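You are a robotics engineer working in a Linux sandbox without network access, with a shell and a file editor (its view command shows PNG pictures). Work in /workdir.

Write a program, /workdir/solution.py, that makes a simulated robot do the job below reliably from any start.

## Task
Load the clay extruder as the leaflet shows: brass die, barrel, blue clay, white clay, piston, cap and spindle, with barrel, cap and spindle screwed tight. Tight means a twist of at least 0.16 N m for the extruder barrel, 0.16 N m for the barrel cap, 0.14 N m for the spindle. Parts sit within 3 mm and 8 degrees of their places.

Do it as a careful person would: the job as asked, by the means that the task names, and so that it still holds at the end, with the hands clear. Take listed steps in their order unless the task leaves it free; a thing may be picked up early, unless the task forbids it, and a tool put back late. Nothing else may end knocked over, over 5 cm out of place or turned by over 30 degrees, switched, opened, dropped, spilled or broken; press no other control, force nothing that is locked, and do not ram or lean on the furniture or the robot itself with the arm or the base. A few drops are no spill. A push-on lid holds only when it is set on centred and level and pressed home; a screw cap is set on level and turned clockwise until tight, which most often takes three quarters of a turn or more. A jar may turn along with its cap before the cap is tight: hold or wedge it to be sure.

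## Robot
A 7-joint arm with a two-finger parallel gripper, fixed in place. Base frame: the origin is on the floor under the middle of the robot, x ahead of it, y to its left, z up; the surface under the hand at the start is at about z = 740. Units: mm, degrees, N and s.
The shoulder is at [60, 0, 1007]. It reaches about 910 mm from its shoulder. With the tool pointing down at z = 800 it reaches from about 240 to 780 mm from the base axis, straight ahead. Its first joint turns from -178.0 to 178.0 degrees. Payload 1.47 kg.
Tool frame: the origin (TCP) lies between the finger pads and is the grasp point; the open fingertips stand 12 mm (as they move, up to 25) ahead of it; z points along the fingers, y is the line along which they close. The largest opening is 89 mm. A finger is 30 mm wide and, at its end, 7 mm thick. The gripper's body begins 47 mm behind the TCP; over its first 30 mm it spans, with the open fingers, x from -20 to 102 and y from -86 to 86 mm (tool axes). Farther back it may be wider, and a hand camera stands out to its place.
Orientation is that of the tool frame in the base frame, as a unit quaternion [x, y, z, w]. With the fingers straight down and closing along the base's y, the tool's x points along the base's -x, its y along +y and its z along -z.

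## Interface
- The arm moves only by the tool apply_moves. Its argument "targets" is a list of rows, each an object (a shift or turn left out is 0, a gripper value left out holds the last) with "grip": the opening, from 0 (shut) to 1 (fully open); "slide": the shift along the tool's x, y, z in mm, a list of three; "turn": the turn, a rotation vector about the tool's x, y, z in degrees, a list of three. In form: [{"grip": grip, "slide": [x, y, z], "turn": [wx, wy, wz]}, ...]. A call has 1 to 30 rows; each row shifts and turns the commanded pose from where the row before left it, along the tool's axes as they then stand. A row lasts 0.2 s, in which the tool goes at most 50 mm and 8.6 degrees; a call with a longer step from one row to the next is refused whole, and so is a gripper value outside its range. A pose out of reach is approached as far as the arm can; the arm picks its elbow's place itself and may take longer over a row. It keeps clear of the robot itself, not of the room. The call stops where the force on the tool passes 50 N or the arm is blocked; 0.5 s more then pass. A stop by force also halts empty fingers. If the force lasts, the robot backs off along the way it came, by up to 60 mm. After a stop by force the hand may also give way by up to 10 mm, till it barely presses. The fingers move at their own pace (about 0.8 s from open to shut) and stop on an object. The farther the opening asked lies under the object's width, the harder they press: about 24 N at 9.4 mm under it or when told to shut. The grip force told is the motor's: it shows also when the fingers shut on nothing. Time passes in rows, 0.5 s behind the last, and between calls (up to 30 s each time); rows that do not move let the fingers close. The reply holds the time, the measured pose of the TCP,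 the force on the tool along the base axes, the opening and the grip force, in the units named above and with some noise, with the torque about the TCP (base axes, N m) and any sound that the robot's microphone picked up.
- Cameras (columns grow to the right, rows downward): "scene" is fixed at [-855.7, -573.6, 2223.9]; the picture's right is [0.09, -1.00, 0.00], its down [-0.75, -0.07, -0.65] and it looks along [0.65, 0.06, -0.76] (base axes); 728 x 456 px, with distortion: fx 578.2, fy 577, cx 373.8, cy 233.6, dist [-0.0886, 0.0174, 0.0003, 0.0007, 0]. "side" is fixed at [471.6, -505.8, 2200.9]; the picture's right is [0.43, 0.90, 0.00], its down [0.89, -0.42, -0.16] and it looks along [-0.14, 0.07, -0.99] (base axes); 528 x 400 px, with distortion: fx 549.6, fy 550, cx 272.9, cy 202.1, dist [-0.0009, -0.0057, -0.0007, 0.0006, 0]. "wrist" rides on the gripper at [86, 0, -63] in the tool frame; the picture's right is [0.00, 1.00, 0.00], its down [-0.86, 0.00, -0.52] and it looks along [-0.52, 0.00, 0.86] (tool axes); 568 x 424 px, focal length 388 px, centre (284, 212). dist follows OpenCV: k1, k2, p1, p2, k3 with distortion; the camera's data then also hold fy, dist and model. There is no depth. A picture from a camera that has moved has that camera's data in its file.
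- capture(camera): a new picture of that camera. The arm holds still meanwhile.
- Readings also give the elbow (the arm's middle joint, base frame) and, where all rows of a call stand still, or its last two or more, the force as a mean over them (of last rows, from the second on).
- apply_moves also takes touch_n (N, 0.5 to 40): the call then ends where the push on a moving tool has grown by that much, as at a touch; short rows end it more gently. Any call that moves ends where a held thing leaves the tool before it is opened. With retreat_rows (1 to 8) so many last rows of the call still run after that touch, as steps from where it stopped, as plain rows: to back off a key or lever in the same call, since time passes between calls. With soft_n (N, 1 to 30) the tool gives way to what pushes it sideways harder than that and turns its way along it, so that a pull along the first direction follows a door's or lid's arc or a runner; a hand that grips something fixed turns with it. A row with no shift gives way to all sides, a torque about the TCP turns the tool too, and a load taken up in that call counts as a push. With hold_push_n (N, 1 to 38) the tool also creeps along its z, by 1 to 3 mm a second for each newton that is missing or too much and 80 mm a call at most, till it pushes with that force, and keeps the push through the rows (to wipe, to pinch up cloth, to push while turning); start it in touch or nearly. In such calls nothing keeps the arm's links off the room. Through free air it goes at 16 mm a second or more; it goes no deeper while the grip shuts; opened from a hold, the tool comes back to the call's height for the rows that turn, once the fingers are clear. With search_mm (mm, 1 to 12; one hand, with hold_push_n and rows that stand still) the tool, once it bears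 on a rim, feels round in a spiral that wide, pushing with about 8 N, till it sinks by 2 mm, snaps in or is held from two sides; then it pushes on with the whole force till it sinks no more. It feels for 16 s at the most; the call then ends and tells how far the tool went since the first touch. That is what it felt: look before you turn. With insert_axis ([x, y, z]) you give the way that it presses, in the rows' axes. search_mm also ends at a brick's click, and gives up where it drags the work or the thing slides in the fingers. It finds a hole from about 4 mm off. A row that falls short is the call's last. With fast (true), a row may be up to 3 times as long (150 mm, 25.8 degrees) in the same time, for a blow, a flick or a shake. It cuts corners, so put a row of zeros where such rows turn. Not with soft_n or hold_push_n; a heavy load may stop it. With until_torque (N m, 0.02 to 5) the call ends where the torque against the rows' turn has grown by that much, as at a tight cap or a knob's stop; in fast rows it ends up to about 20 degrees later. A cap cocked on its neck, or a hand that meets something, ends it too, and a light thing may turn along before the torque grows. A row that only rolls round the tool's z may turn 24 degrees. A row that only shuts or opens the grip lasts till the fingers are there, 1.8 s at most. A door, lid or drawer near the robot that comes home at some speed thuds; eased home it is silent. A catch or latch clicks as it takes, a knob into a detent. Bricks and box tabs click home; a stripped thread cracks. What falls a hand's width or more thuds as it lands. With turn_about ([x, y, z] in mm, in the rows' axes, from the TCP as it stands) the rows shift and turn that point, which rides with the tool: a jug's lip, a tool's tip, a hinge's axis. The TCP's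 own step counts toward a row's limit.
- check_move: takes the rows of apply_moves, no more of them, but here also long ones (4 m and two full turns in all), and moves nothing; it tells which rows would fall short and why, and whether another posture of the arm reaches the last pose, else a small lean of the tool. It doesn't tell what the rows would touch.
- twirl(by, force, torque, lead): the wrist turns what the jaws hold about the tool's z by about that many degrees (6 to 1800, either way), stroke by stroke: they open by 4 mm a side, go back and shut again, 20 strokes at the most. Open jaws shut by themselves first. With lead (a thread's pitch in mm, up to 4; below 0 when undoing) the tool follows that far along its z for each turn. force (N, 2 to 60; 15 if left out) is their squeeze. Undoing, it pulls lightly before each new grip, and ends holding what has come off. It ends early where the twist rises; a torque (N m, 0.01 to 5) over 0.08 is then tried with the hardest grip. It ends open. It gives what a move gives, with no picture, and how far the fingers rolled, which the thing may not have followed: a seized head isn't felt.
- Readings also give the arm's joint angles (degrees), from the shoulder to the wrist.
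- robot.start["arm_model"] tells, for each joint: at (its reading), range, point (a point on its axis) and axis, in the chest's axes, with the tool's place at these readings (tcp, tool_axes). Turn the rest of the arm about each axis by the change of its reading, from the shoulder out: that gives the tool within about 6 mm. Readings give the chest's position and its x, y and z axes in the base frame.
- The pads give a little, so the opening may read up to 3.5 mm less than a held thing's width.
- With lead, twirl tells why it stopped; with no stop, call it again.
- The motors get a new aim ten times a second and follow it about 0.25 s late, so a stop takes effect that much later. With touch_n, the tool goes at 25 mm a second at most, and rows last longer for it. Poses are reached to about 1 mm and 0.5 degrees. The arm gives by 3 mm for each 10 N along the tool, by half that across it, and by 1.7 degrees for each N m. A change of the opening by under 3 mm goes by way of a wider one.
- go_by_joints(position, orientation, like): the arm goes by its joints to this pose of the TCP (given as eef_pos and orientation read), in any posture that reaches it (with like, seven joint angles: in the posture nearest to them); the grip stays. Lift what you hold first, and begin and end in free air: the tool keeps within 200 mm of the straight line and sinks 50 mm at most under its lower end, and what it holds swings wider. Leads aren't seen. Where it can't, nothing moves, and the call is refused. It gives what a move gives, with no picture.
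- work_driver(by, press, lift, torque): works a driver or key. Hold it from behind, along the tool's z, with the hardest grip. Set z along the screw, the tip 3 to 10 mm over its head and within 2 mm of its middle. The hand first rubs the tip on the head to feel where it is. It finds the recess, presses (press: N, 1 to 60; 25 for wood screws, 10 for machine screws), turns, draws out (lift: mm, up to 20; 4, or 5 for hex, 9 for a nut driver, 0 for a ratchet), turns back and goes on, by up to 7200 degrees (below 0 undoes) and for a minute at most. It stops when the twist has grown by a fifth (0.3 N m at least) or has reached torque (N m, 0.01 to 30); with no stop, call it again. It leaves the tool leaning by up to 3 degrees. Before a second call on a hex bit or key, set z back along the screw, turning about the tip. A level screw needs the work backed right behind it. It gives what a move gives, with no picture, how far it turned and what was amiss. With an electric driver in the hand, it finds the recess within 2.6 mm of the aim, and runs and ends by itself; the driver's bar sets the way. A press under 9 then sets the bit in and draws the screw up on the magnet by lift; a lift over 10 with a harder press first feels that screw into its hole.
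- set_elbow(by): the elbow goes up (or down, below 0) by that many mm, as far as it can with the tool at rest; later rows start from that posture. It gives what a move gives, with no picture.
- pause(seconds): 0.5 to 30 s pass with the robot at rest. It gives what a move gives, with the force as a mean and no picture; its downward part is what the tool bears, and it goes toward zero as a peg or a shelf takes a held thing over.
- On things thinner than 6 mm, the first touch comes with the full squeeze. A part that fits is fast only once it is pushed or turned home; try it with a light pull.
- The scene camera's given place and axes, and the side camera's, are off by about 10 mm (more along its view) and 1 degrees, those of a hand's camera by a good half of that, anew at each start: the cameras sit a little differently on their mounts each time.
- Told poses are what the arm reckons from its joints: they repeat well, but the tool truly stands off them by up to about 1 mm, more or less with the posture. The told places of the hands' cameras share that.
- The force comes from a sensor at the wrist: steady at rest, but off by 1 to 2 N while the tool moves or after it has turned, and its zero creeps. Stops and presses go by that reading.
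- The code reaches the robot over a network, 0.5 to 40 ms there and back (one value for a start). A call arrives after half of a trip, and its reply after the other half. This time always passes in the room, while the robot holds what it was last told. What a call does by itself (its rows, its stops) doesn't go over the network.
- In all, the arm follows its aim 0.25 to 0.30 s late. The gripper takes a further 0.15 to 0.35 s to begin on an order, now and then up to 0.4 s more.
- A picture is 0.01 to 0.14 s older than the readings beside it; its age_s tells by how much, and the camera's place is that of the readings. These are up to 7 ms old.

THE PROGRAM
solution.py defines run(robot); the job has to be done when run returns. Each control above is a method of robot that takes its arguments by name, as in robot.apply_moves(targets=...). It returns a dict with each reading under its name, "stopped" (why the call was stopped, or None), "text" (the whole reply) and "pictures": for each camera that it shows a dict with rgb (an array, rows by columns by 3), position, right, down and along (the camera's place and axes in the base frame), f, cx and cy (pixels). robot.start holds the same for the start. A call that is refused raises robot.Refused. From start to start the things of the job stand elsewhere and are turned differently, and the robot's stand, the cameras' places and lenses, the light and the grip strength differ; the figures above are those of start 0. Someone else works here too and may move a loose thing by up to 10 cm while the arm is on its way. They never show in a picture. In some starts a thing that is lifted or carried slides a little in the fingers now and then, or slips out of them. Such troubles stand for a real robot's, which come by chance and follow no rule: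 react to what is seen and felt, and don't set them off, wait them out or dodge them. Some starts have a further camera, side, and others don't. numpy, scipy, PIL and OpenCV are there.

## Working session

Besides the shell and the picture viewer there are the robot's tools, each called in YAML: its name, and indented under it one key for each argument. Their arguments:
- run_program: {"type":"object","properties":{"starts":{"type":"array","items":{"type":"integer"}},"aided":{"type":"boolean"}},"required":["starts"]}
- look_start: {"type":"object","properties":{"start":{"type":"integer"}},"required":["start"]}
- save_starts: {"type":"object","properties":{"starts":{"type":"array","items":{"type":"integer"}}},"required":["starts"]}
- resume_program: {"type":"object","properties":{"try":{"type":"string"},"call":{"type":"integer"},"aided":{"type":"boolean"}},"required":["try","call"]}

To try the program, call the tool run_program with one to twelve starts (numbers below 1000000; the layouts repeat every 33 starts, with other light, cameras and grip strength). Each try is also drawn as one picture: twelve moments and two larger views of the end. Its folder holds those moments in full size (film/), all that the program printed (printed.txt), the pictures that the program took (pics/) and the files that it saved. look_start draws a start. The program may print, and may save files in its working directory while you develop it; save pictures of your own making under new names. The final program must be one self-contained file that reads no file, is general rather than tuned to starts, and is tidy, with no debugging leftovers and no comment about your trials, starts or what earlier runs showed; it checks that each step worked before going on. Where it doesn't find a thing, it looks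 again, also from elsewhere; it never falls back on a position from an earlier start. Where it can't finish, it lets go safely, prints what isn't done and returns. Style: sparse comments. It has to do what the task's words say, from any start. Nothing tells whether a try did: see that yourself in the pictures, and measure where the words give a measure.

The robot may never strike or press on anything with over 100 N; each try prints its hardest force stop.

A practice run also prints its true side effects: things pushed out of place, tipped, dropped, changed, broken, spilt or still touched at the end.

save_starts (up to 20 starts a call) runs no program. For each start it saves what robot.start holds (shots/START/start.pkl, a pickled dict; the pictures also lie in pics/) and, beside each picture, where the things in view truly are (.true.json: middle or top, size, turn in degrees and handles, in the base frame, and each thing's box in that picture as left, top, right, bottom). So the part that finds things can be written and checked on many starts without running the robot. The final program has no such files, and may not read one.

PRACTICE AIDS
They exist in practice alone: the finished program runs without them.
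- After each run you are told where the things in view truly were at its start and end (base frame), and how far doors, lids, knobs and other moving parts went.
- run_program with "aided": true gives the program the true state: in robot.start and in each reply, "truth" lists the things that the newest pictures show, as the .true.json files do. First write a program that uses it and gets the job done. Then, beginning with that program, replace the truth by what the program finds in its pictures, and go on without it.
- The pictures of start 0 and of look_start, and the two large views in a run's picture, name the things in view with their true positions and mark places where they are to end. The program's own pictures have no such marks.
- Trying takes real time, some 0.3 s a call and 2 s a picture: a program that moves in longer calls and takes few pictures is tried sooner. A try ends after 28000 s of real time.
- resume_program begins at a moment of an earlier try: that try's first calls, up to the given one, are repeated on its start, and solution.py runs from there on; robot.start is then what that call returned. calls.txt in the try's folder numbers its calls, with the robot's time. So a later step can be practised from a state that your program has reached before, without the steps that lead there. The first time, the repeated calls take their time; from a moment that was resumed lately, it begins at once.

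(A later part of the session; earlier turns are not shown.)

```bash
cd /workdir; cat src/a_geom.py src/b_view.py
```

```text
"""Loads the clay extruder: die, barrel, blue clay, white clay, piston, cap, spindle."""
from dataclasses import dataclass
from heapq import merge
from itertools import chain, islice

import cv2
import numpy as np
from scipy.optimize import least_squares, minimize
from scipy.spatial.transform import Rotation as Rot

TABLE = 740.0
UP = np.array([0.0, 0.0, 1.0])
SIDE = np.array([0.0, 1.0, 0.0])
SHOULDER = np.array([60.0, 0.0, 1007.0])
CAMERA = np.array([86.0, 0.0, -63.0])
GAZE = np.array([-0.5164, 0.0, 0.8564])
FLIP = np.diag([1.0, -1.0, -1.0])
OPEN = 88.8

# The stand's boss: height of its top over the table, outer and inner radius.
BOSS_TOP, BOSS_RADII = 74.0, (18.5, 10.5)
# How far the spindle's red ring is from its tip.
RING = 21.9


def wrap(angle):
    return (angle + 180) % 360 - 180


def unit(v):
    return v / (np.linalg.norm(v, axis=-1, keepdims=True) + 1e-12)


def dot(a, b):
    return (a * b).sum(-1)


def square_to(v, axis):
    return unit(v - dot(v, axis)[..., None] * axis)


def heading(angle):
    angle = np.radians(angle)
    return np.stack([np.cos(angle), np.sin(angle), np.zeros_like(angle)], -1)


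def bearing(v):
    return np.degrees(np.arctan2(v[1], v[0]))


def azimuth(p):
    return bearing(p[:2] - SHOULDER[:2])


def level(p, z):
    return np.array([p[0], p[1], z], float)


def attitude(yaw, tilt=0.0, lean=0.0):
    """Tool axes: x towards yaw, the fingers swung from straight down towards x by tilt."""
    return Rot.from_euler('ZXY', [yaw, lean, -tilt], degrees=True).as_matrix() @ FLIP


def angles(R):
    yaw, lean, tilt = Rot.from_matrix(R @ FLIP).as_euler('ZXY', degrees=True)
    return np.array([yaw, -tilt, lean])


def circle(centre, radius, n=72):
    return centre + radius * heading(np.arange(n) * 360 / n)


class View:
    """A wrist picture. The shared array `mount` corrects the camera's told place and axes."""

    def __init__(self, picture, mount, gap=OPEN):
        self.mount, self.gap, self.fields = mount, gap, {}
        self.focal = picture['f']
        self.middle = np.array([picture['cx'], picture['cy']])
        u, _, vt = np.linalg.svd(np.column_stack([picture[k] for k in ('right', 'down', 'along')]))
        self.told_axes, self.told_place = u @ vt, np.array(picture['position'], float)
        self.image = cv2.GaussianBlur(picture['rgb'].astype(np.float32), (0, 0), 0.7)
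        self.size = np.array(self.image.shape[1::-1])
        self.update()

    def update(self):
        self.axes = self.told_axes @ Rot.from_rotvec(self.mount[3:], degrees=True).as_matrix()
        self.place = self.told_place + self.told_axes @ self.mount[:3]

    def pixel(self, points):
        q = (points - self.place) @ self.axes
        return q[..., :2] / np.maximum(q[..., 2:], 1.0) * self.focal + self.middle

    def point(self, uv, z):
        rays = np.concatenate([(uv - self.middle) / self.focal, np.ones(uv.shape[:-1] + (1,))], -1) @ self.axes.T
        return self.place + rays * ((z - self.place[2]) / rays[..., 2:])

    def sample(self, uv, image=None):
        image = self.image if image is None else image
        flat = uv.astype(np.float32).reshape(-1, uv.shape[-2], 2)
        out = [cv2.remap(image, flat[i:i + 30000], None, cv2.INTER_LINEAR, borderMode=cv2.BORDER_REPLICATE)
               for i in range(0, len(flat), 30000)]
        return np.concatenate(out).reshape(uv.shape[:-1] + image.shape[2:])

    def shows(self, uv):
        """Whether pixels are in the picture and clear of the fingers."""
        u, v = uv[..., 0], uv[..., 1]
        fingers = (v > 260) & (np.abs(u - self.middle[0]) > 1.45 * self.gap)
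        return (u > 1) & (v > 1) & (u < self.size[0] - 2) & (v < self.size[1] - 2) & ~fingers

    def match(self, points, tangents, shifts, blur):
        """For each shift of a curve, how much of it lies on edges of its direction, and how much is in view.

        Points without a tangent ask for texture of any direction.
        """
        if blur not in self.fields:
            self.fields[blur] = edge_field(self.image, blur)
        middle = points + shifts.mean(0)
        tx, ty = unit(self.pixel(middle + 0.5 * tangents) - self.pixel(middle)).T
        uv = self.pixel(points + shifts[:, None])
        field, seen = self.sample(uv, self.fields[blur]), self.shows(uv)
        wanted = np.column_stack([ty * ty - tx * tx, -2 * tx * ty, 0.6 * ~tangents.any(1)])
        return (dot(field, wanted) * seen).sum(1), seen.sum(1)


def edge_field(image, blur=0):
    """Edge direction as a doubled angle, of length near 1 on clear edges of either polarity, and texture."""
    gx = cv2.Sobel(image, cv2.CV_32F, 1, 0) / 8
    gy = cv2.Sobel(image, cv2.CV_32F, 0, 1) / 8
    energy, noise = dot(gx, gx) + dot(gy, gy), 4 + (0.03 * image.mean(-1)) ** 2
    scale = (cv2.dilate(energy, np.ones((5, 5), np.uint8)) if blur else energy) + noise
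    field = np.dstack([(dot(gx, gx) - dot(gy, gy)) / scale, 2 * dot(gx, gy) / scale, energy / (energy + 3 * noise)])
    return cv2.GaussianBlur(field, (0, 0), blur) * max(1, blur) ** 0.75 if blur else field


def tones(image):
    """Log lightness, redness and yellowness."""
    r, g, b = np.moveaxis(np.log(image + 8), -1, 0)
    return np.stack([(r + g + b) / 3, r + b - 2 * g, (r + g) / 2 - b], -1)


class Grid:
    """A level raster on which pictures are laid flat at a chosen height."""

    def __init__(self, centre, half, pitch=1.5, yaw=0.0):
        self.pitch = pitch
        x, y = np.meshgrid(*[np.arange(-h, h + pitch / 2, pitch) for h in np.broadcast_to(half, 2)])
        self.xy = (centre + x[..., None] * heading(yaw) + y[..., None] * heading(yaw + 90))[..., :2]

    def lay(self, view, z):
        uv = view.pixel(np.dstack([self.xy, np.full(self.xy.shape[:2], z)]))
        return view.sample(uv), view.shows(uv)

    def polar(self, radius):
        n = int(radius / self.pitch + 3)
        y, x = np.mgrid[-n:n + 1, -n:n + 1] * self.pitch
        return np.hypot(x, y), np.arctan2(y, x)

    def mean(self, image, inner, outer):
        r, _ = self.polar(outer)
        kernel = ((r >= inner) & (r <= outer)).astype(np.float32)
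        return cv2.filter2D(image.astype(np.float32), -1, kernel / kernel.sum(), borderType=cv2.BORDER_CONSTANT)

    def rings(self, image, radii):
        r, phi = self.polar(max(radii))
        kernel = sum(np.exp(-0.5 * ((r - q) / (0.8 * self.pitch)) ** 2) / q for q in radii)
        kernel /= kernel.sum()
        field = edge_field(image)
        return (cv2.filter2D(field[..., 0], -1, kernel * np.cos(2 * phi))
                + cv2.filter2D(field[..., 1], -1, kernel * np.sin(2 * phi)))

    def peaks(self, score, count):
        tops = np.flatnonzero(score >= cv2.dilate(score, np.ones((int(14 / self.pitch) * 2 + 1,) * 2, np.uint8)))
        tops = tops[np.argsort(-score.flat[tops])[:count]]
        return [(self.xy.reshape(-1, 2)[i], float(score.flat[i])) for i in tops]


def spot_boss(view, around=None, reach=400):
    """The best place for a steel ring on a red plate, and its score."""
    z = TABLE + BOSS_TOP
    grid = Grid(view.point(view.middle, z) if around is None else around, reach + 35, 1.0 if reach < 100 else 1.5)
    image, seen = grid.lay(view, z)
    red = tones(grid.lay(view, z - 14)[0])[..., 1]
    red = np.clip((red - np.median(tones(view.image)[..., 1])) / 0.3, 0, 1)
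    plate = np.clip(grid.mean(red, 21, 29) / 0.6, 0, 1)
    steel = np.clip(1.6 - 1.6 * grid.mean(red, 0, 10), 0, 1)
    xy, score = grid.peaks(grid.rings(image, BOSS_RADII) * plate * steel * (grid.mean(seen, 0, 30) > 0.98), 1)[0]
    return level(xy, z), score


def section(radius, lobe, count):
    """Points and tangents round a circle with six lobes of that depth."""
    phi = np.linspace(0, 2 * np.pi, count, endpoint=False)
    out, r = heading(np.degrees(phi)), (radius + lobe * np.cos(6 * phi))[:, None]
    return r * out, unit(r * np.cross(UP, out) - 6 * lobe * np.sin(6 * phi)[:, None] * out)


class Shape:
    """Stacked cylinders (from, to, radius, depth of six lobes) with further circles (height, radius) on them."""

    def __init__(self, tubes, marks=(), bevel=0.0, thread=0):
        self.tubes = [(*tube, 0)[:4] for tube in tubes]
        self.bevel, self.length = bevel, tubes[-1][1]
        self.rings = [(h, r - bevel, lobe) for low, high, r, lobe in self.tubes for h in (low + bevel, high - bevel)]
        self.rings += [(*mark, 0) for mark in marks]
        circles = [(h, *section(r, lobe, int(2.5 * r + 12 * lobe) + 4)) for h, r, lobe in self.rings]
        self.points = np.vstack([points + h * UP for h, points, _ in circles])
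        self.tangents = np.vstack([tangents for _, _, tangents in circles])
        self.walls = [section(r, lobe, 240) for _, _, r, lobe in self.tubes]
        self.thread = np.arange(1, thread, 0.7)[:, None] * UP

    def outline(self, foot, axis, eye, tips=None):
        """Points and tangents of the edges that can be seen from eye. A lobe points along tips, by default level."""
        tips = square_to(np.cross(axis, UP) + [1e-6, 0, 0] if tips is None else tips, axis)
        frame = np.array([tips, np.cross(axis, tips), axis])
        eye, lines = frame @ (eye - foot), []
        for (low, high, _, _), (points, tangents) in zip(self.tubes, self.walls):
            facing = np.cross(eye - points, tangents)[:, 2] > 0
            heights = np.arange(low + 1 + self.bevel, high - self.bevel, 2.0)[:, None] * UP
            lines += [heights + point for point in ((points + np.roll(points, 1, 0)) / 2)[facing != np.roll(facing, 1)]]
        points = np.vstack([self.points] + lines)
        tangents = np.vstack([self.tangents, np.tile(UP, (len(points) - len(self.points), 1))])
        x, y, h = np.moveaxis(points[:, None] + unit(eye - points)[:, None] * np.geomspace(1, 120, 24)[:, None], -1, 0)
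        r, wave, skin = np.hypot(x, y), np.cos(6 * np.arctan2(y, x)), self.bevel + 0.1
        hidden = np.any([(h > low + skin) & (h < high - skin) & (r < radius + lobe * wave - skin)
                         for low, high, radius, lobe in self.tubes], (0, 2))
        texture = self.thread if np.linalg.norm(eye - self.length / 2 * UP) > 135 else self.thread[:0]
        return foot + np.vstack([points[~hidden], texture]) @ frame, np.vstack([tangents[~hidden], 0 * texture]) @ frame

    def score(self, views, foot, axis, shifts=np.zeros((1, 3)), blur=0.7, tips=None):
        hits, seen, least = 0, 0, 0
        for view in views:
            points, tangents = self.outline(foot, axis, view.place, tips)
            hit, count = view.match(points, tangents, shifts, blur)
            hits, seen, least = hits + hit, seen + count, max(least, 0.8 * len(points))
        return hits / np.maximum(seen, least)

    def locate(self, views, foot, axis, reach, directions=np.eye(3)[:2]):
        """The best place for the foot within reach along the directions, and the score there."""
        pixel = min(np.linalg.norm(view.place - foot) / view.focal for view in views)
        for blur, half, step in ((1.2, reach, 1.2 * pixel), (0.7, 2 * pixel, 0.5 * pixel), (0.7, 0.5 * pixel, 0.15 * pixel)):
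            shifts = lattice(half, step, len(directions)) @ directions
            scores = self.score(views, foot, axis, shifts, blur)
            foot = foot + shifts[scores.argmax()]
        return foot, float(scores.max())


def lattice(half, step, dimensions=2):
    count = int(np.ceil(half / step))
    return np.stack(np.meshgrid(*[np.arange(-count, count + 1) * step] * dimensions), -1).reshape(-1, dimensions)


BOSS = Shape([(-0.5, 0, BOSS_RADII[0])], [(0, BOSS_RADII[1])])


def calibrate(views, mount, boss):
    """Fits the camera's mount and the boss's place to where each view shows the boss."""
    sights = []
    for view in views:
        centre, score = spot_boss(view, boss, 25)
        if score > 0.5:
            centre, _ = BOSS.locate([view], centre, UP, 2)
            sights.append((view, view.pixel(centre)))

    def errors(x):
        mount[:] = x[:6]
        out = [x[:3] / 7, x[3:6] / 0.6]
        for view, uv in sights:
            view.update()
            out.append(view.pixel(level(x[6:], boss[2])) - uv)
        return np.concatenate(out)

    x = least_squares(errors, np.append(mount, boss[:2]), loss='soft_l1', f_scale=2).x
    errors(x)
    for view in views:
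        view.update()
    return level(x[6:], boss[2]), len(sights)
```

```bash
cd /workdir; cat src/c_find.py
```

```text
class Frame:
    """A place on the table with a heading."""

    def __init__(self, origin, yaw):
        self.origin, self.yaw = level(origin, TABLE), yaw
        self.axes = np.column_stack([heading(yaw), heading(yaw + 90), UP])

    def world(self, local):
        return self.origin + np.asarray(local, float) @ self.axes.T

    def local(self, points):
        return (points - self.origin) @ self.axes


def fit_wires(views, wires, spacing, origin, yaws, shifts, blur):
    """The frame, among those yaws and shifts, in which the polylines lie best on edges."""
    points, tangents = [], []
    for wire in wires:
        for a, b in zip(np.array(wire[:-1], float), np.array(wire[1:], float)):
            count = int(np.ceil(np.linalg.norm(b - a) / spacing))
            points += [a + (b - a) * (i + 0.5) / count for i in range(count)]
            tangents += [unit(b - a)] * count
    best = (-1.0, None)
    for yaw in yaws:
        frame = Frame(origin, yaw)
        moves = shifts @ frame.axes.T[:2]
        hits, seen = np.sum([v.match(frame.world(points), tangents @ frame.axes.T, moves, blur) for v in views], 0)
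        scores = hits / (seen + len(points))
        if scores.max() > best[0]:
            best = (float(scores.max()), Frame(origin + moves[scores.argmax()], yaw))
    return best


def span(middle, half, step):
    return middle + lattice(half, step, 1)[:, 0]


def along_x(offsets):
    return np.column_stack([offsets, np.zeros(len(offsets))])


def find_stand(views, boss):
    """The stand's frame: origin under the boss, x towards its foot plate."""
    wires = [[(31, -32, 8), (31, -59, 8), (84, -59, 8), (84, 59, 8), (31, 59, 8), (31, 32, 8)],
             [(0, -31.5, 60), (45.5, -31.5, 60), (45.5, 31.5, 60), (0, 31.5, 60)]]
    return fit_wires(views, wires, 4, boss, np.arange(0, 360, 1.5), np.zeros((1, 2)), 2.0)[1]


def find_table(views, stand):
    """The table's frame, on its near edge with x towards the wall, and its depth."""
    edge = [[(0, -450, 0), (0, 450, 0)]]
    _, near = fit_wires(views, edge, 15, stand.origin, span(stand.yaw, 8, 0.5), along_x(np.arange(-330, -90, 2)), 2.0)
    _, far = fit_wires(views, edge, 8, stand.origin, [near.yaw], along_x(np.arange(230, 480, 2)), 2.0)
    return near, float(near.local(far.origin)[0])


def find_easel(views, table, depth):
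    """The frame of the leaflet's easel, on its lower edge with x towards its back."""
    board = [[(0, -210, 3), (0, 210, 3), (152, 210, 264), (152, -210, 264), (0, -210, 3)]]
    shifts = np.array([(x, y) for x in np.arange(-190, 120, 8) for y in np.arange(-560, 561, 8)])
    start = table.world([depth - 220, 0, 0])
    _, frame = fit_wires(views, board, 40, start, span(table.yaw, 30, 3), shifts, 4.0)
    score, frame = fit_wires(views, board, 10, frame.origin, span(frame.yaw, 3, 0.5), lattice(10, 2), 2.0)
    return frame if score > 0.2 else None


def find_rack(views, die):
    """The frame of the rack in one of whose four holes the die sits."""
    top = [[(-105, -26, 36), (105, -26, 36), (105, 26, 36), (-105, 26, 36), (-105, -26, 36)]]
    return fit_wires(views, top, 5, die, np.arange(0, 180, 1.5), along_x([-75, -25, 25, 75]), 2.0)[1]


@dataclass(eq=False)
class Part:
    """A part to be loaded. Heights on it run along its axis from its foot, the end that goes in first."""
    name: str
    shape: Shape
    width: float       # between the fingers
    hold: float        # the fingers reach down to this height on it
    waist: float       # the height at which it is taken when it lies
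    face: tuple        # height and radius of the disc that shows its colour
    tone: tuple        # that colour, relative to the table's
    spread: tuple
    mouth: float       # height over the table of the rim that it enters
    entry: float       # how far it goes in without turning
    seat: float        # height over the table of its foot when loaded
    pitch: float = 0
    torque: float = 0
    foot: np.ndarray = None
    axis: np.ndarray = None

    def point(self, height):
        return self.foot + height * self.axis

    def lies(self):
        return abs(self.axis[2]) < 0.7

    def likeness(self, tone):
        return 1 / (1 + (((tone - self.tone) / self.spread) ** 2).sum(-1) / 5) ** 2


def girth(part):
    """The height of a lying part's axis."""
    return 23.2 if part.name == 'barrel' else max(tube[2] for tube in part.shape.tubes)


def make_parts():
    """The parts in the leaflet's order."""
    die = Shape([(0, 14, 9), (13.8, 24, 17.9)], bevel=0.6)
    barrel = Shape([(0, 26, 25.2), (26, 104.4, 20.8)], [(103.5, 17.3)], 0.2)
    slug = Shape([(0, 27, 15.7)], bevel=0.6)
    piston = Shape([(0, 22, 16)], [(5.2, 16), (16.8, 16)], 0.65)
    cap = Shape([(0, 21.4, 26), (21.4, 29.4, 11.3)], [(23.6, 24.2), (29.4, 6.5)], 0.1)
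    spindle = Shape([(0, 69.5, 4.7), (69.5, 88.1, 22.4, 3.15)], [(RING - 1.7, 5.1), (RING + 1.7, 5.1)], 0.35, 60)
    return [
        Part('brass die', die, 36, 15.7, 19, (23.6, 17.5), (-0.1, -0.55, 0.75), (0.5, 0.25, 0.3), 74, 14, 60),
        Part('barrel', barrel, 41, 68, 68, (104, 17.3), (-0.7, 0.06, -0.12), (0.45, 0.12, 0.18), 74, 5, 60, 3, 0.25),
        Part('blue clay', slug, 31, 10, 16, (26.4, 15.1), (-0.3, 0.12, -0.66), (0.45, 0.15, 0.18), 165, 81, 84),
        Part('white clay', slug, 31, 10, 16, (26.4, 15.1), (0.28, 0.05, -0.15), (0.22, 0.1, 0.1), 165, 54, 111),
        Part('piston', piston, 32, 10, 14, (21.4, 15.4), (0, -0.53, 0.75), (0.4, 0.22, 0.25), 165, 27, 138),
        Part('cap', cap, 52, 4, 13, (21.4, 26), (-0.75, 0.07, -0.3), (0.4, 0.12, 0.2), 165, 5, 151, 3, 0.25),
        Part('spindle', spindle, 51, 68, 78, (78, 22.8), (-0.5, 0.8, 0.3), (0.5, 0.28, 0.22), 181, 4, 160, 4, 0.22),
    ]


def colour_map(part, views, grid, bare, z):
    """How well discs at height z have the part's colour in the better of the views."""
    layers = [np.full(grid.xy.shape[:2], -1.0)]
    for view in views:
        table, seen = grid.lay(view, TABLE)
        if (seen & bare).sum() * grid.pitch ** 2 > 3000:
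            table[~(seen & bare)] = np.median(table[seen & bare], 0)
            table = cv2.medianBlur(table.astype(np.uint8), int(110 / grid.pitch) * 2 + 1).astype(np.float32)
            image, seen = grid.lay(view, z)
            layers.append(np.where(seen, grid.mean(part.likeness(tones(image) - tones(table)), 0, 12), -1))
    layers = np.sort(layers, axis=0)[::-1]
    return np.take_along_axis(layers, (layers >= 0).sum(0)[None] // 3, 0)[0]


def pierced(views, centre):
    """From 0 to 1, how clearly a level face shows a dark hole in its middle."""
    def lightness(view, radius):
        return np.log(view.sample(view.pixel(circle(centre, radius, 16))).sum(-1) + 24)

    contrast = np.median([np.median(lightness(view, 9)) - lightness(view, 1.5).mean() for view in views])
    return float(np.clip(contrast / 0.3 - 0.3, 0, 1))


def nearest_views(views, point, count=4):
    views = [v for v in views if v.shows(v.pixel(circle(point, 15, 6))).all()]
    return sorted(views, key=lambda v: np.linalg.norm(v.place - point))[:count]


def fit_lying(part, views, centre, yaws):
    """The best level pose of a part whose face is near centre."""
    best = None
    for reach, blur, step in ((10, 2.0, 2.5), (2.4, 0.7, 0.8), (0.6, 0.7, 0.3)):
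        shifts = np.pad(lattice(reach, step), ((0, 0), (0, 1)))
        tried = [(part.shape.score(views, centre - part.face[0] * heading(a), heading(a), shifts, blur), a) for a in yaws]
        best, yaw = max(tried, key=lambda t: t[0].max())
        centre, yaws = centre + shifts[best.argmax()], span(yaw, 3 * step / 1.25, step / 1.25)
    return centre - part.face[0] * heading(yaw), heading(yaw), float(best.max())


def spot(part, views, grid, bare, free, rest, lying=False):
    """Places for a part, best first, as (score, foot, axis). rest is the height of its foot."""
    z = rest + (0 if lying else part.face[0])
    colour = colour_map(part, views, grid, bare, z + (8 if lying else 0))
    promise = colour * (free & (colour > 0.1))
    if not lying and promise.any():
        rim = circle(level((0, 0), z), part.face[1], 20)
        shifts = np.pad(grid.xy[promise > 0], ((0, 0), (0, 1)))
        hits, seen = np.sum([v.match(rim, unit(np.cross(UP, rim)), shifts, 2.0) for v in views], 0)
        promise[promise > 0] = np.minimum(promise[promise > 0], 0.5) * hits / (seen + len(rim))
    found = []
    for xy, value in grid.peaks(promise, 8 if lying else 4):
        near = nearest_views(views, level(xy, z))
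        if value <= 0 or not near:
            continue
        if lying:
            foot, axis, edges = fit_lying(part, near, level(xy, z), np.arange(0, 360, 8))
        else:
            axis, (foot, edges) = UP, part.shape.locate(near, level(xy, rest), UP, 6)
        if not lying and part.name in ('brass die', 'piston', 'white clay'):
            hole = pierced(near, foot + part.face[0] * axis)
            edges *= hole if part.name == 'brass die' else 1 - hole
        there = np.linalg.norm(grid.xy - (foot + part.face[0] * axis)[:2], axis=-1).argmin()
        found.append((edges * min(1.0, colour.flat[there] / 0.5), foot, axis))
    return sorted(found, key=lambda f: -f[0])
```

```bash
cd /workdir; cat src/d_arm.py src/e_room.py
```

```text
SHORT = 'the arm falls short'


class Trouble(Exception):
    """A step did not go as planned."""


def sweep(p0, e0, p1, e1, step=45.0, swing=False):
    """Poses from one place and set of angles to another, straight or swinging round the shoulder."""
    turn = wrap(azimuth(p1) - azimuth(p0))
    r0, r1 = (np.linalg.norm((p - SHOULDER)[:2]) for p in (p0, p1))
    length = np.linalg.norm([np.radians(turn) * max(r0, r1), r1 - r0, p1[2] - p0[2]] if swing else p1 - p0)
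    count = max(1, int(np.ceil(max(length / step, np.abs(e1 - e0).sum() / 8.0))))
    poses = []
    for t in np.arange(1, count + 1) / count:
        p = p0 + t * (p1 - p0)
        if swing:
            p = level(SHOULDER + (r0 + t * (r1 - r0)) * heading(azimuth(p0) + t * turn), p[2])
        poses.append((p, attitude(*(e0 + t * (e1 - e0)))))
    return poses


def unwound(p, R):
    """The angles of R, with the yaw counted so that the last joint stays in its range."""
    e = angles(R)
    e[0] = azimuth(p) + wrap(e[0] - azimuth(p))
    return e


class Arm:
    def __init__(self, robot):
        self.robot = robot
        self.read(robot.start)

    def read(self, reply, aim=None):
        """Takes the readings. Rows count from the commanded pose, which is estimated from the aim and the readings."""
        self.reply = reply
        self.p = np.array(reply['eef_pos'], float)
        self.R = Rot.from_quat(reply['orientation']).as_matrix()
        self.gap = reply['finger_gap']
        self.aim = self.p, self.R
        if aim and not reply['stopped'] and np.linalg.norm(self.p - aim[0]) < 3:
            lag = Rot.from_matrix(self.R @ aim[1].T).as_rotvec()
            self.aim = aim[0] + 0.3 * (self.p - aim[0]), Rot.from_rotvec(0.3 * lag).as_matrix() @ aim[1]
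        dbg_reply(self, reply)  #D
        return reply['stopped']

    def angles(self):
        e = angles(self.R)
        near = azimuth(self.p) - self.reply['joint angles'][6]
        e[0] = near + wrap(e[0] - near)
        return e

    def follow(self, poses, opening=None, **options):
        """Goes through the poses; returns why the arm stopped, or None."""
        for i in range(0, len(poses), 30):
            rows, (p, R) = [], self.aim
            for q, S in poses[i:i + 30]:
                turn = Rot.from_matrix(R.T @ S).as_rotvec(degrees=True)
                rows.append({'slide': (R.T @ (q - p)).tolist(), 'turn': turn.tolist()})
                if opening is not None:
                    rows[-1]['grip'] = min(opening / OPEN, 1.0)
                p, R = q, S
            stopped = self.read(self.robot.apply_moves(targets=rows, **options), (p, R))
            if stopped:
                return stopped
            if np.linalg.norm(self.p - p) > 6 or np.trace(self.R.T @ R) < 2.99:
                return SHORT
        return None

    def shift(self, p, R=None, step=45.0, **options):
        """A straight move with at most a small turn."""
        e0 = self.angles()
        e1 = e0 if R is None else e0 + wrap(angles(R) - e0)
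        return self.follow(sweep(self.p, e0, np.asarray(p, float), e1, step), **options)

    def settle(self, p, R):
        for _ in range(2):
            if np.linalg.norm((self.p - p)[:2]) > 0.7:
                self.shift(p, R)

    def twisted(self):
        return abs(self.reply['joint angles'][2])

    def untwist(self, p, R):
        """Goes by the joints to a pose with the upper arm upright, and ends with the elbow on top."""
        like = [float(azimuth(p)), 0, 0, 96, 0, 85, 0]
        self.read(self.robot.go_by_joints(position=p.tolist(), orientation=Rot.from_matrix(R).as_quat().tolist(), like=like))

    def grip(self, opening):
        self.read(self.robot.apply_moves(targets=[{'grip': min(opening / OPEN, 1.0)}]), self.aim)

    def picture(self):
        reply = self.robot.capture(camera='wrist')
        dbg_picture(self, reply)  #D
        return reply['pictures']['wrist']


def fingertip(gap):
    """How far the fingertips stand ahead of the TCP."""
    return float(np.interp(gap, [0, 18, 36, 44, 53, 71, OPEN], [24.6, 25.5, 24.6, 23.7, 22.4, 18.4, 12.3]))


def hand_points(gap):
    """Points on the fingers, the gripper's body, the camera and the wrist, in the tool frame."""
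    def block(xs, ys, zs):
        return np.stack(np.meshgrid(xs, ys, zs), -1).reshape(-1, 3)

    blocks = []
    for back, thick in ((0, 7), (10, 9), (22, 12), (36, 15), (46, 27), (56, 40)):
        ys = np.outer([-1, 1], gap / 2 + np.array([0, thick] if back < 30 else [thick])).ravel()
        blocks.append(block(np.linspace(-15, 15, 5 if back < 30 else 3), ys, [fingertip(gap) - back]))
    blocks.append(block([-25, 0, 25], np.linspace(-46, 46, 5), [-46, -62]))
    blocks.append(block([-14, 14], np.array([-1, 1]) * (gap / 3 + 59), [-47, -62, -77]))
    blocks.append(block([45, 75, 103], np.linspace(-48, 48, 5), [-46, -75, -105]))
    blocks.append(block([-57], [-20, 0, 20], [-74, -98, -122]))
    blocks.append(block([-14, 14], [-72, 72], [-98, -122, -150]))
    blocks += [circle(np.array([0, 0, z]), 50, 14) for z in (-74, -98, -122, -150)]
    blocks += [circle(np.array([0, 0, z]), 52, 10) for z in (-185, -220, -255, -290)]
    return np.vstack(blocks)


def posture(p, R):
    """For many poses with the elbow up: spare reach, joints 6 and 7, and points along the forearm."""
    z = R[..., 2]
    flange = p - 247 * z
    forearm = unit(flange - SHOULDER - 300 * UP)
    for _ in range(6):
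        offset = square_to(forearm, z)
        wrist = flange - 76 * offset
        distance = np.linalg.norm(wrist - SHOULDER, axis=-1, keepdims=True)
        out = (wrist - SHOULDER) / distance
        up = square_to(UP, out)
        along = np.minimum((297.7 ** 2 - 351.2 ** 2 + distance ** 2) / (2 * distance), 297)
        elbow = SHOULDER + along * out + np.sqrt(np.maximum(297.7 ** 2 - along ** 2, 0)) * up
        link = unit(wrist - elbow)
        forearm = 0.975 * link - 0.221 * square_to(up, link)
    sixth = np.degrees(np.arccos(np.clip(dot(forearm, z), -1, 1)))
    seventh = np.degrees(np.arctan2(dot(np.cross(offset, R[..., 0]), z), dot(offset, R[..., 0])))
    spare = np.minimum(643 - distance[..., 0], distance[..., 0] - 230)
    return spare, sixth, seventh, np.stack([wrist - k * forearm for k in (-20, 40, 100, 170)], -2)


def outside(*excesses):
    """Distance from a body, given how far a point exceeds each of its bounds."""
    return np.sqrt(sum(np.maximum(e, 0) ** 2 for e in excesses)) + np.minimum(np.maximum.reduce(excesses), 0)


def box_gap(points, frame, low, high):
    q = frame.local(points)
    return outside(*np.moveaxis(np.maximum(low - q, q - high), -1, 0))


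def tube_gap(points, foot, axis, low, high, radius):
    q = points - foot
    h = q @ axis
    return outside(np.maximum(low - h, h - high), np.sqrt(np.abs(np.einsum('...i,...i', q, q) - h * h)) - radius)


class Room:
    """What the arm has to keep clear of."""

    def __init__(self, stand, table, depth, parts):
        self.stand, self.table, self.depth, self.parts = stand, table, depth, parts
        self.easel = self.rack = None
        self.other_dies = []

    def fixed_gaps(self, points):
        gaps = [self.depth - 8 - self.table.local(points)[..., 0],
                box_gap(points, self.stand, (31, -59, 0), (84, 59, 8)),
                box_gap(points, self.stand, (0, -32, 0), (46, 32, 60)),
                tube_gap(points, self.stand.origin, UP, 44, 60, 32),
                tube_gap(points, self.stand.origin, UP, 60, BOSS_TOP, 19)]
        if self.easel:
            x, y, z = np.moveaxis(self.easel.local(points), -1, 0)
            gaps.append(outside(np.maximum(0.503 * z - 0.864 * x, x - 195), np.abs(y) - 210, z - 265) - 5)
        return gaps

    def gaps(self, points, skip=()):
        """The distance of the points from each obstacle, the table first."""
        gaps = [points[..., 2] - TABLE] + self.fixed_gaps(points)
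        if self.rack:
            gaps.append(box_gap(points, self.rack, (-105, -26, 0), (105, 26, 36)))
            gaps += [tube_gap(points, die, UP, 36, 46, 18) for die in self.other_dies]
        for part in self.parts:
            if part.foot is not None and part not in skip:
                gaps.append(np.min([tube_gap(points, part.foot, part.axis, low, high, r + lobe)
                                    for low, high, r, lobe in part.shape.tubes], 0))
        return np.array(gaps)

    def judge(self, poses, tool_points, skip=()):
        """For each pose: its least gap to each obstacle, how far it is from the arm's limits, and joint 7."""
        p, R = (np.array(x) for x in zip(*poses))
        spare, sixth, seventh, forearm = posture(p, R)
        points = p[:, None] + np.einsum('nij,kj->nki', R, tool_points)
        gaps = np.minimum(self.gaps(points, skip).min(-1), self.gaps(forearm, skip).min(-1) - 55)
        ease = np.min([spare, 2 * (sixth - 15), 2 * (155 - sixth), 2 * (165 - np.abs(seventh))], 0)
        return gaps.T, ease, seventh

    def route(self, arm, p, R, tool_points, skip=()):
        """The shortest way to a pose, by way of two raised points, that keeps clear of everything."""
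        e0, e1 = arm.angles(), unwound(p, R)
        hang = max(-(tool_points @ S[2]).min() for S in (arm.R, R))
        lowest = max(TABLE + 125 + hang, min(arm.p[2], p[2]))
        ways = []
        for rise in (0, 40, 80, 130, 180, 240, 300):
            for radius in (900, 660, 560, 470, 400):
                a, b = (level(SHOULDER + min(radius, np.linalg.norm((q - SHOULDER)[:2])) * heading(azimuth(q)),
                              max(q[2], lowest + rise)) for q in (arm.p, p))
                length = np.linalg.norm(a - arm.p) + np.linalg.norm(b - p)
                ways += [(length + abs(turn), a, b, e1 + [turn, 0, 0]) for turn in (0, 360, -360)]
        ends, end_ease, _ = self.judge([(arm.p, arm.R), (p, R)], tool_points, skip)
        best = (-np.inf, None)
        for _, a, b, e in sorted(ways, key=lambda way: way[0]):
            if abs(e[0] - e0[0]) > 420:
                continue
            legs = [(arm.p, e0, a, e0, False), (a, e0, b, e, True), (b, e, p, e, False)]
            legs = [leg for leg in legs if leg[4] or np.linalg.norm(leg[2] - leg[0]) > 0.5]
            fine = [pose for *leg, swing in legs for pose in sweep(*leg, 20, swing)]
            gaps, ease, seventh = self.judge(fine, tool_points, skip)
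            if ease.min() < min(0, end_ease.min()) - 2 or np.abs(np.diff(seventh, prepend=seventh[0])).max() > 60:
                continue
            margin = (gaps - np.minimum(35, ends.min(0) - 2)).min()
            if margin > best[0] and gaps.min() > min(3, ends.min() - 2):
                best = (margin, [pose for *leg, swing in legs for pose in sweep(*leg, 45, swing)])
            if best[0] >= 0:
                break
        if best[1] is None:
            raise Trouble('no clear way for the arm')
        return best[1]

    def best(self, options, tool_points, skip=()):
        """Yields those of the options (cost, poses to be passed, ...) that are in reach and clear, cheapest first."""
        options, rated = sorted(options, key=lambda option: option[0]), []
        while options or rated:
            if rated and (not options or rated[0][0] < options[0][0] + 1):
                yield rated.pop(0)
                continue
            batch, options = options[:36], options[36:]
            gaps, ease, _ = self.judge([pose for option in batch for pose in option[1]], tool_points, skip)
            gaps, ease = gaps.reshape(len(batch), -1, gaps.shape[-1]).min(1), ease.reshape(len(batch), -1).min(1)
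            risk = 3 * np.exp(-np.maximum(gaps, 0) / 6).sum(1) + 2 * np.exp(-np.maximum(ease, 0) / 20)
            rated += [(cost + risk[i], *rest) for i, (cost, *rest) in enumerate(batch) if gaps[i].min() > 0.5 and ease[i] > 0]
            rated.sort(key=lambda option: option[0])
```

```bash
cd /workdir; sed -n 1,330p src/f_job.py
```

```text
class Hold:
    """How a part sits in the fingers: its axis passes a point of the tool frame at a height on the part.

    Tilting the tool by `tilt` sets the part upright. A lobe of the spindle's knob is `roll` off the closing line.
    """

    def __init__(self, part, tilt, height, point, width=None, roll=0.0):
        self.part, self.tilt, self.height, self.width, self.roll = part, wrap(tilt), height, width or part.width, roll
        self.point = np.array(point, float)
        self.axis = np.array([np.sin(np.radians(tilt)), 0, -np.cos(np.radians(tilt))])
        self.across = np.cross(self.axis, SIDE)
        self.foot = self.point - height * self.axis
        self.tips = np.cos(np.radians(roll)) * SIDE + np.sin(np.radians(roll)) * self.across

    def moved(self, shift, turn=0, roll=0):
        return Hold(self.part, self.tilt + turn, self.height, self.point + shift, self.width, self.roll + roll)

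    def protrusion(self):
        """How far the foot stands out beyond the fingers."""
        return min((np.array([x, 0, fingertip(self.width)]) - self.foot) @ self.axis for x in (-15, 15))

    def fit_to_insert(self):
        part = self.part
        if part.name == 'spindle':
            return self.width == part.width and -85 < self.tilt < 0
        return not part.lies() and abs(self.tilt) < 45 and self.protrusion() > part.hold - (9 if part.pitch else 2.5)

    def part_points(self):
        plane = np.array([self.across, SIDE])
        return np.vstack([self.foot + h * self.axis + circle(0, r + lobe, 8)[:, :2] @ plane
                          for h, r, lobe in self.part.shape.rings])

    def points(self):
        return np.vstack([self.part_points(), hand_points(self.width)])


def standing_grasps(part):
    """Holds on a part that stands on either end, each with its cost and the attitudes that give it."""
    upright = part.axis[2] > 0
    for tilt in (0, 8, -8, 16, -16, 24, -24, 32, -32, 40, 50, 60) if upright else (60, -30):
        x = -np.clip(tilt / 3, -10, 10)
        rise = 5 * np.cos(np.radians(tilt)) + (15 - abs(x)) * abs(np.sin(np.radians(tilt)))
        height = part.hold + rise if upright else min(part.waist, part.shape.length - 3 - rise)
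        hold = Hold(part, tilt if upright else tilt + 180, height, (x, 0, fingertip(part.width) - 5))
        yield hold, abs(tilt) / 10, [attitude(azimuth(part.foot) + turn, tilt) for turn in range(-170, 171, 10)]


def lying_grasps(part):
    """The same for a lying part. The spindle may be taken by its knob or by its rod."""
    def grasp(side, tilt, lean, height, width, x, back):
        yaw = bearing(part.axis) + 90 - 90 * side
        R = Rot.from_rotvec(side * lean * part.axis, degrees=True).as_matrix() @ attitude(yaw, tilt)
        axis = R.T @ part.axis
        hold = Hold(part, np.degrees(np.arctan2(axis[0], -axis[2])), height, (x, 0, fingertip(width) - back), width)
        return hold.moved(0, 0, np.degrees(np.arcsin(R @ hold.across @ heading(yaw - 90)))), R

    ways = []
    for side in (-1, 1):
        if part.name == 'spindle':
            ways += [(abs(tilt - 45) / 30 + abs(lean) / 10, side, tilt, lean, part.waist, part.width, 0, 8 if lean else 12)
                     for tilt in (45, 30, 15, 0, -15, -30, 60) for lean in (0, 12, -12, 22, -22)]
            ways += [(cost + abs(lean) / 20 + abs(tilt) / 40, side, tilt, lean, height, 10, 0, 8 if abs(lean) > 30 else 10)
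                     for cost, height in ((3, 48), (5, 30)) for tilt in (0, 15, -15, 30, -30, 50)
                     for lean in (0, 15, -15, 30, -30, 42, -42, 52, -52)]
        else:
            ways += [(abs(lean) / 10 + (0 if side * tilt < -25 else 8), side, tilt, lean, part.waist, part.width, -tilt / 8, 6)
                     for tilt in (60, 40, 20, 0, -30) for lean in (0, 10, -10, 20, -20)]
    for cost, *way in ways:
        hold, R = grasp(*way)
        yield hold, cost, [R]


def fit_spindle(view, p, R, hold, turns, rolls):
    """The hold on the spindle that the view shows, within those turns and rolls of the given one, and its score.

    The red ring gives a line of sight; its distance and the spindle's angles are fitted to the edges.
    """
    line = hold.foot + np.arange(-25, 52, 0.2)[:, None, None] * hold.axis + np.arange(-2.5, 3)[:, None] * SIDE
    uv = view.pixel(p + line @ R.T)
    red = np.median(tones(view.sample(uv))[..., 1], 1) * view.shows(uv).all(1)
    sight = line[25 + np.convolve(red, np.repeat([-0.5, 0, 1, 0, -0.5], [15, 3, 15, 3, 15]), 'valid').argmax()].mean(0)
    ray = unit(sight - R.T @ (view.place - p))

    def pose(turn, roll, far=0, off=0, aside=0, skew=0):
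        turned = hold.moved(0, turn, roll)
        axis = unit(turned.axis + np.radians(skew) * SIDE)
        ring = sight + 5 * square_to(ray, axis) + far * ray + off * np.cross(ray, SIDE) + aside * SIDE
        return ring - RING * axis, axis, turned

    def score(x, blur, distances=np.zeros(1)):
        foot, axis, turned = pose(*x)
        edges = hold.part.shape.score([view], p + R @ foot, R @ axis, np.outer(distances, R @ ray), blur, R @ turned.tips)
        return edges - 0.0005 * abs(x[0]) - 0.003 * abs(x[1])

    distances, starts, fits = np.arange(-30, 30, 0.7), [], []
    scores = np.array([[score((turn, roll), 2.0, distances) for roll in rolls] for turn in turns])
    for i, j, k in zip(*np.unravel_index(np.argsort(-scores.ravel())[:900], scores.shape)):
        x = np.array([turns[i], rolls[j], distances[k], 0, 0, 0])
        if len(starts) < 4 and all(np.abs(x - other)[[0, 2]].max() > 2.5 for other in starts):
            starts.append(x)
    for x in starts:
        for blur in (2.0, 1.0):
            simplex = np.vstack([x, x + np.diag([0.5, 1.5, 0.5, 0.3, 0.4, 0.4]) * blur])
            fit = minimize(lambda y: 0.002 * y[5] ** 2 - score(y, blur)[0], x, method='Nelder-Mead',
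                           options={'initial_simplex': simplex, 'xatol': 0.07, 'fatol': 1e-3})
            x = fit.x
        fits.append(fit)
    best = min(fits, key=lambda fit: fit.fun)
    foot, axis, turned = pose(*best.x)
    return turned.moved(foot - SIDE * (foot + hold.height * axis)[1] - turned.foot), -best.fun


class Job:
    def __init__(self, robot):
        self.robot, self.arm = robot, Arm(robot)
        self.mount = np.zeros(6)
        self.parts = make_parts()
        self.die, self.barrel, self.spindle = self.parts[0], self.parts[1], self.parts[-1]
        self.loaded, self.failed = [], []
        self.hold = self.grasped = self.room = self.boss = None
        self.bias = np.zeros(3)

    # Moving

    def must(self, stopped):
        if stopped:
            raise Trouble(stopped)

    def soar(self, p, R):
        """A move high over everything on the table."""
        self.must(self.arm.follow(sweep(self.arm.p, self.arm.angles(), p, unwound(p, R), swing=True)))

    def route(self, p, R, opening=None):
        points = self.hold.points() if self.hold else hand_points(max(self.arm.gap, opening or 0))
        return self.room.route(self.arm, p, R, points, [self.hold.part] if self.hold else [])

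    def travel(self, p, R, opening=None):
        self.must(self.arm.follow(self.route(p, R, opening), opening))

    def go_home(self):
        """Takes the hand up and in, and sets the elbow right if it has wandered."""
        arm = self.arm
        p, R = level(SHOULDER + 475 * heading(azimuth(arm.p)), TABLE + 360), attitude(azimuth(arm.p))
        stopped = arm.follow(self.route(p, R))
        if stopped != SHORT or arm.p[2] < TABLE + 300:
            self.must(stopped)
        if stopped or arm.twisted() > 20:
            arm.untwist(p, R)

    def go_to_first(self, options, failure, opening=None):
        """Goes to the first pose of the first option (cost, poses, ...) that has a clear way, and returns the option."""
        if self.arm.twisted() > (90 if self.hold else 50):
            self.go_home()
        for option in islice(options, 8):
            try:
                way = self.route(*option[1][0], opening)
            except Trouble:
                continue
            stopped = self.arm.follow(way, opening)
            if stopped == SHORT:
                self.go_home()
                stopped = self.arm.follow(self.route(*option[1][0], opening), opening)
            if stopped != SHORT:
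                self.failed += [way[-1][1]] if stopped else []
                self.must(stopped)
                return option
        raise Trouble(failure)

    def over(self, height):
        return level(self.boss, TABLE + height)

    # Looking

    def look(self):
        return View(self.arm.picture(), self.mount, np.inf if self.hold else self.arm.gap)

    def look_down(self, direction, radius, height, tilt=31):
        R = attitude(direction, tilt)
        p = level(SHOULDER + radius * heading(direction), TABLE + height) - R @ CAMERA
        self.travel(p, R, OPEN) if self.room else self.soar(p, R)
        return self.look()

    def look_at(self, point, distance, tilts, yaw=None):
        """A picture with the point in its middle, from the best pose that is clear."""
        yaw = azimuth(point) if yaw is None else yaw
        options = []
        for i, tilt in enumerate(tilts):
            for turn in range(-165, 166, 15):
                R = attitude(yaw + turn, tilt)
                options.append((i + abs(turn) / 40, [(point - R @ (CAMERA + distance * GAZE), R)]))
        self.go_to_first(self.room.best(options, hand_points(OPEN)), 'there is no place to look from', OPEN)
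        return self.look()

    def survey(self):
        direction, radius = azimuth(self.boss), np.linalg.norm((self.boss - SHOULDER)[:2])
        step = np.degrees(185 / radius)
        return ([self.look_down(direction + k * step, np.clip(radius - 20, 470, 600), 470) for k in (2, 1, 0, -1, -2)]
                + [self.look_down(direction + k * step, np.clip(radius + 70, 560, 660), 490, 47)
                   for k in (-2.1, -1.3, -0.4, 0.4, 1.3, 2.1)])

    def find_boss(self):
        self.must(self.arm.shift(level(self.arm.p, max(self.arm.p[2], TABLE + 360)), opening=OPEN))
        start = azimuth(self.arm.p)
        for radius in (540, 620, 460):
            for turn in (0, -30, 30, 60, -60, -90, 90):
                view = self.look_down(np.clip(start + turn, -160, 160), radius, 490)
                self.boss, score = spot_boss(view)
                if score > 0.6:
                    return view
        raise Trouble('the stand is not to be seen')

    def prepare(self):
        """Finds the stand, calibrates the camera on its boss, and maps the table."""
        views = [self.find_boss()]
        direction = azimuth(self.boss)
        for turn, tilt, aside in ((-140, 10, 40), (-70, 31, -50), (70, 31, 50), (140, 10, -40)):
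            R = attitude(direction + turn, tilt)
            p, gaze = self.boss + aside * R[:, 1] - R @ CAMERA, R @ GAZE
            self.soar(p + gaze * (TABLE + 325 - p[2]) / gaze[2], R)
            views.append(self.look())
        self.boss, sights = calibrate(views, self.mount, self.boss)
        if sights < 3:
            raise Trouble('the camera could not be calibrated')
        stand = find_stand(views, self.boss)
        views += self.survey()
        table, depth = find_table(views[5:], stand)
        self.room = Room(stand, table, depth, self.parts)
        self.room.easel = find_easel(views[5:], table, depth)
        self.find_all(views)
        dbg_room(self)  #D
        views = views[:5] + [self.look_at(self.boss, 165, [0], direction + turn) for turn in (120, -120, 0)]
        self.boss, _ = calibrate(views, self.mount, self.boss)
        log('calibrated', self.mount, self.boss)  #D

    def rests(self, part):
        """The ways in which a part is looked for: the height of its foot, and whether it lies."""
        if part is self.spindle:
            return [(TABLE + 23, True)]
        return [(TABLE + 22, False), (TABLE, False)] if part is self.die else [(TABLE, False)]

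    def find(self, part, views, around=None, reach=130):
        """Sets where the part is, if the views show it on the table."""
        room = self.room
        grid = (Grid(room.table.world([room.depth / 2 - 20, 0, 0]), (room.depth / 2 + 20, 620), 3.5, room.table.yaw)
                if around is None else Grid(around, reach, 2.5))
        low = np.dstack([grid.xy, np.full(grid.xy.shape[:2], TABLE + 25)])
        gaps = room.gaps(low, [part])[1:]
        free = gaps.min(0) > 5 if part is not self.die else np.min(room.fixed_gaps(low), 0) > 5
        free &= np.linalg.norm(grid.xy - self.boss[:2], axis=-1) > 25
        bare = (gaps.min(0) > 10) & (room.table.local(low)[..., 0] > 0)
        found = [f for rest, lying in self.rests(part) for f in spot(part, views, grid, bare, free, rest, lying)]
        found.sort(key=lambda f: -f[0])
        log('find', part.name, [(round(float(s), 2), f.round(1)) for s, f, a in found[:3]])  #D
        if not found or found[0][0] < 0.18:
            return False
        _, part.foot, part.axis = found[0]
        near = nearest_views(views, part.point(part.face[0]))
        if part is self.spindle and box_gap(level(part.point(78), TABLE + 4), room.stand, (31, -59, 0), (84, 59, 8)) < 0:
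            part.foot, part.axis, _ = fit_lying(part, near, part.point(78) + 8 * UP, span(bearing(part.axis), 8, 4))
        if part is self.die and part.foot[2] > TABLE + 10 and (room.rack is None or abs(room.rack.local(part.foot)[1]) > 4
                                                              or abs(room.rack.local(part.foot)[0] % 50 - 25) > 4):
            room.rack = find_rack(near, part.foot)
            holes = room.rack.world(np.pad(along_x([-75, -25, 25, 75]), ((0, 0), (0, 1))))
            room.other_dies = [hole for hole in holes if np.linalg.norm((hole - part.foot)[:2]) > 25]
        dbg_part(part)  #D
        return True

    def confirm(self, part):
        """Measures the part's place from close by; False if it is not there."""
        view = self.look()
        if part.lies():
            foot, axis, edges = fit_lying(part, [view], part.point(part.face[0]), span(bearing(part.axis), 6, 3))
        else:
            axis, (foot, edges) = part.axis, part.shape.locate([view], part.foot, part.axis, 8)
        log('confirm', part.name, '%.2f' % edges, foot - part.foot)  #D
        if edges > 0.2:
            part.foot, part.axis = foot, axis
        dbg_part(part)  #D
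        return edges > 0.2

    def find_all(self, views):
        loose = [self.parts[i] for i in (0, 2, 4, 3, 5, 1, 6) if self.parts[i] not in self.loaded]
        for part in loose:
            part.foot = None
        for part in loose:
            self.find(part, views)

    def search(self, part, near):
        """Looks for a part round a place, then all over the table."""
        part.foot = None
        if near is not None:
            near = level(near, TABLE + 30)
            views = [self.look_at(near, 380, [31, 45, 15], azimuth(near) + turn) for turn in (-60, 60, 0)]
            if self.find(part, views, near, 200):
                return
        self.find_all(self.survey())
        if part.foot is None:
            raise Trouble('it is not to be seen')

    # Picking up and putting down

    def insertions(self, hold):
        """The poses from which a held part can be put in, best first."""
        options = []
        for turn in range(-170, 171, 10):
            R = attitude(azimuth(self.boss) + turn, hold.tilt)
            rim = self.over(hold.part.mouth) - R @ hold.foot
            low = rim + (-hold.part.entry if hold.part.pitch else 12) * UP
            high = rim + (55 if hold.part is self.barrel else 40) * UP
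            options.append((abs(turn) / 200, [(high, R), (low, R), (low - 60 * R[:, 2], R)]))
        return self.room.best(options, hand_points(hold.width + 16), [hold.part])

    def grasps(self, part):
        """The grasps that are clear, best first, as (cost, poses, hold, opening)."""
        groups, after = {}, {}
        for hold, cost, attitudes in (lying_grasps if part.lies() else standing_grasps)(part):
            if any(z < -43 and x > -35 for x, _, z in hold.part_points()):
                continue
            key = round(hold.tilt), hold.fit_to_insert()
            if key not in after:
                insertion = next(self.insertions(hold), None) if key[1] else None
                after[key] = insertion[0] if insertion else 5
            for R in attitudes:
                p = part.foot - R @ hold.foot
                poses = [(p - back * R[:, 2], R) for back in (70, 45, 25, 10, 0)] + [(p + 30 * UP, R)]
                for play, extra in ((16, 0), (8, 1.2)):
                    total = cost + after[key] + extra + abs(wrap(angles(R)[0] - azimuth(p))) / 300
                    total += sum(5 for failed in self.failed if np.trace(failed.T @ R) > 2.75)
```

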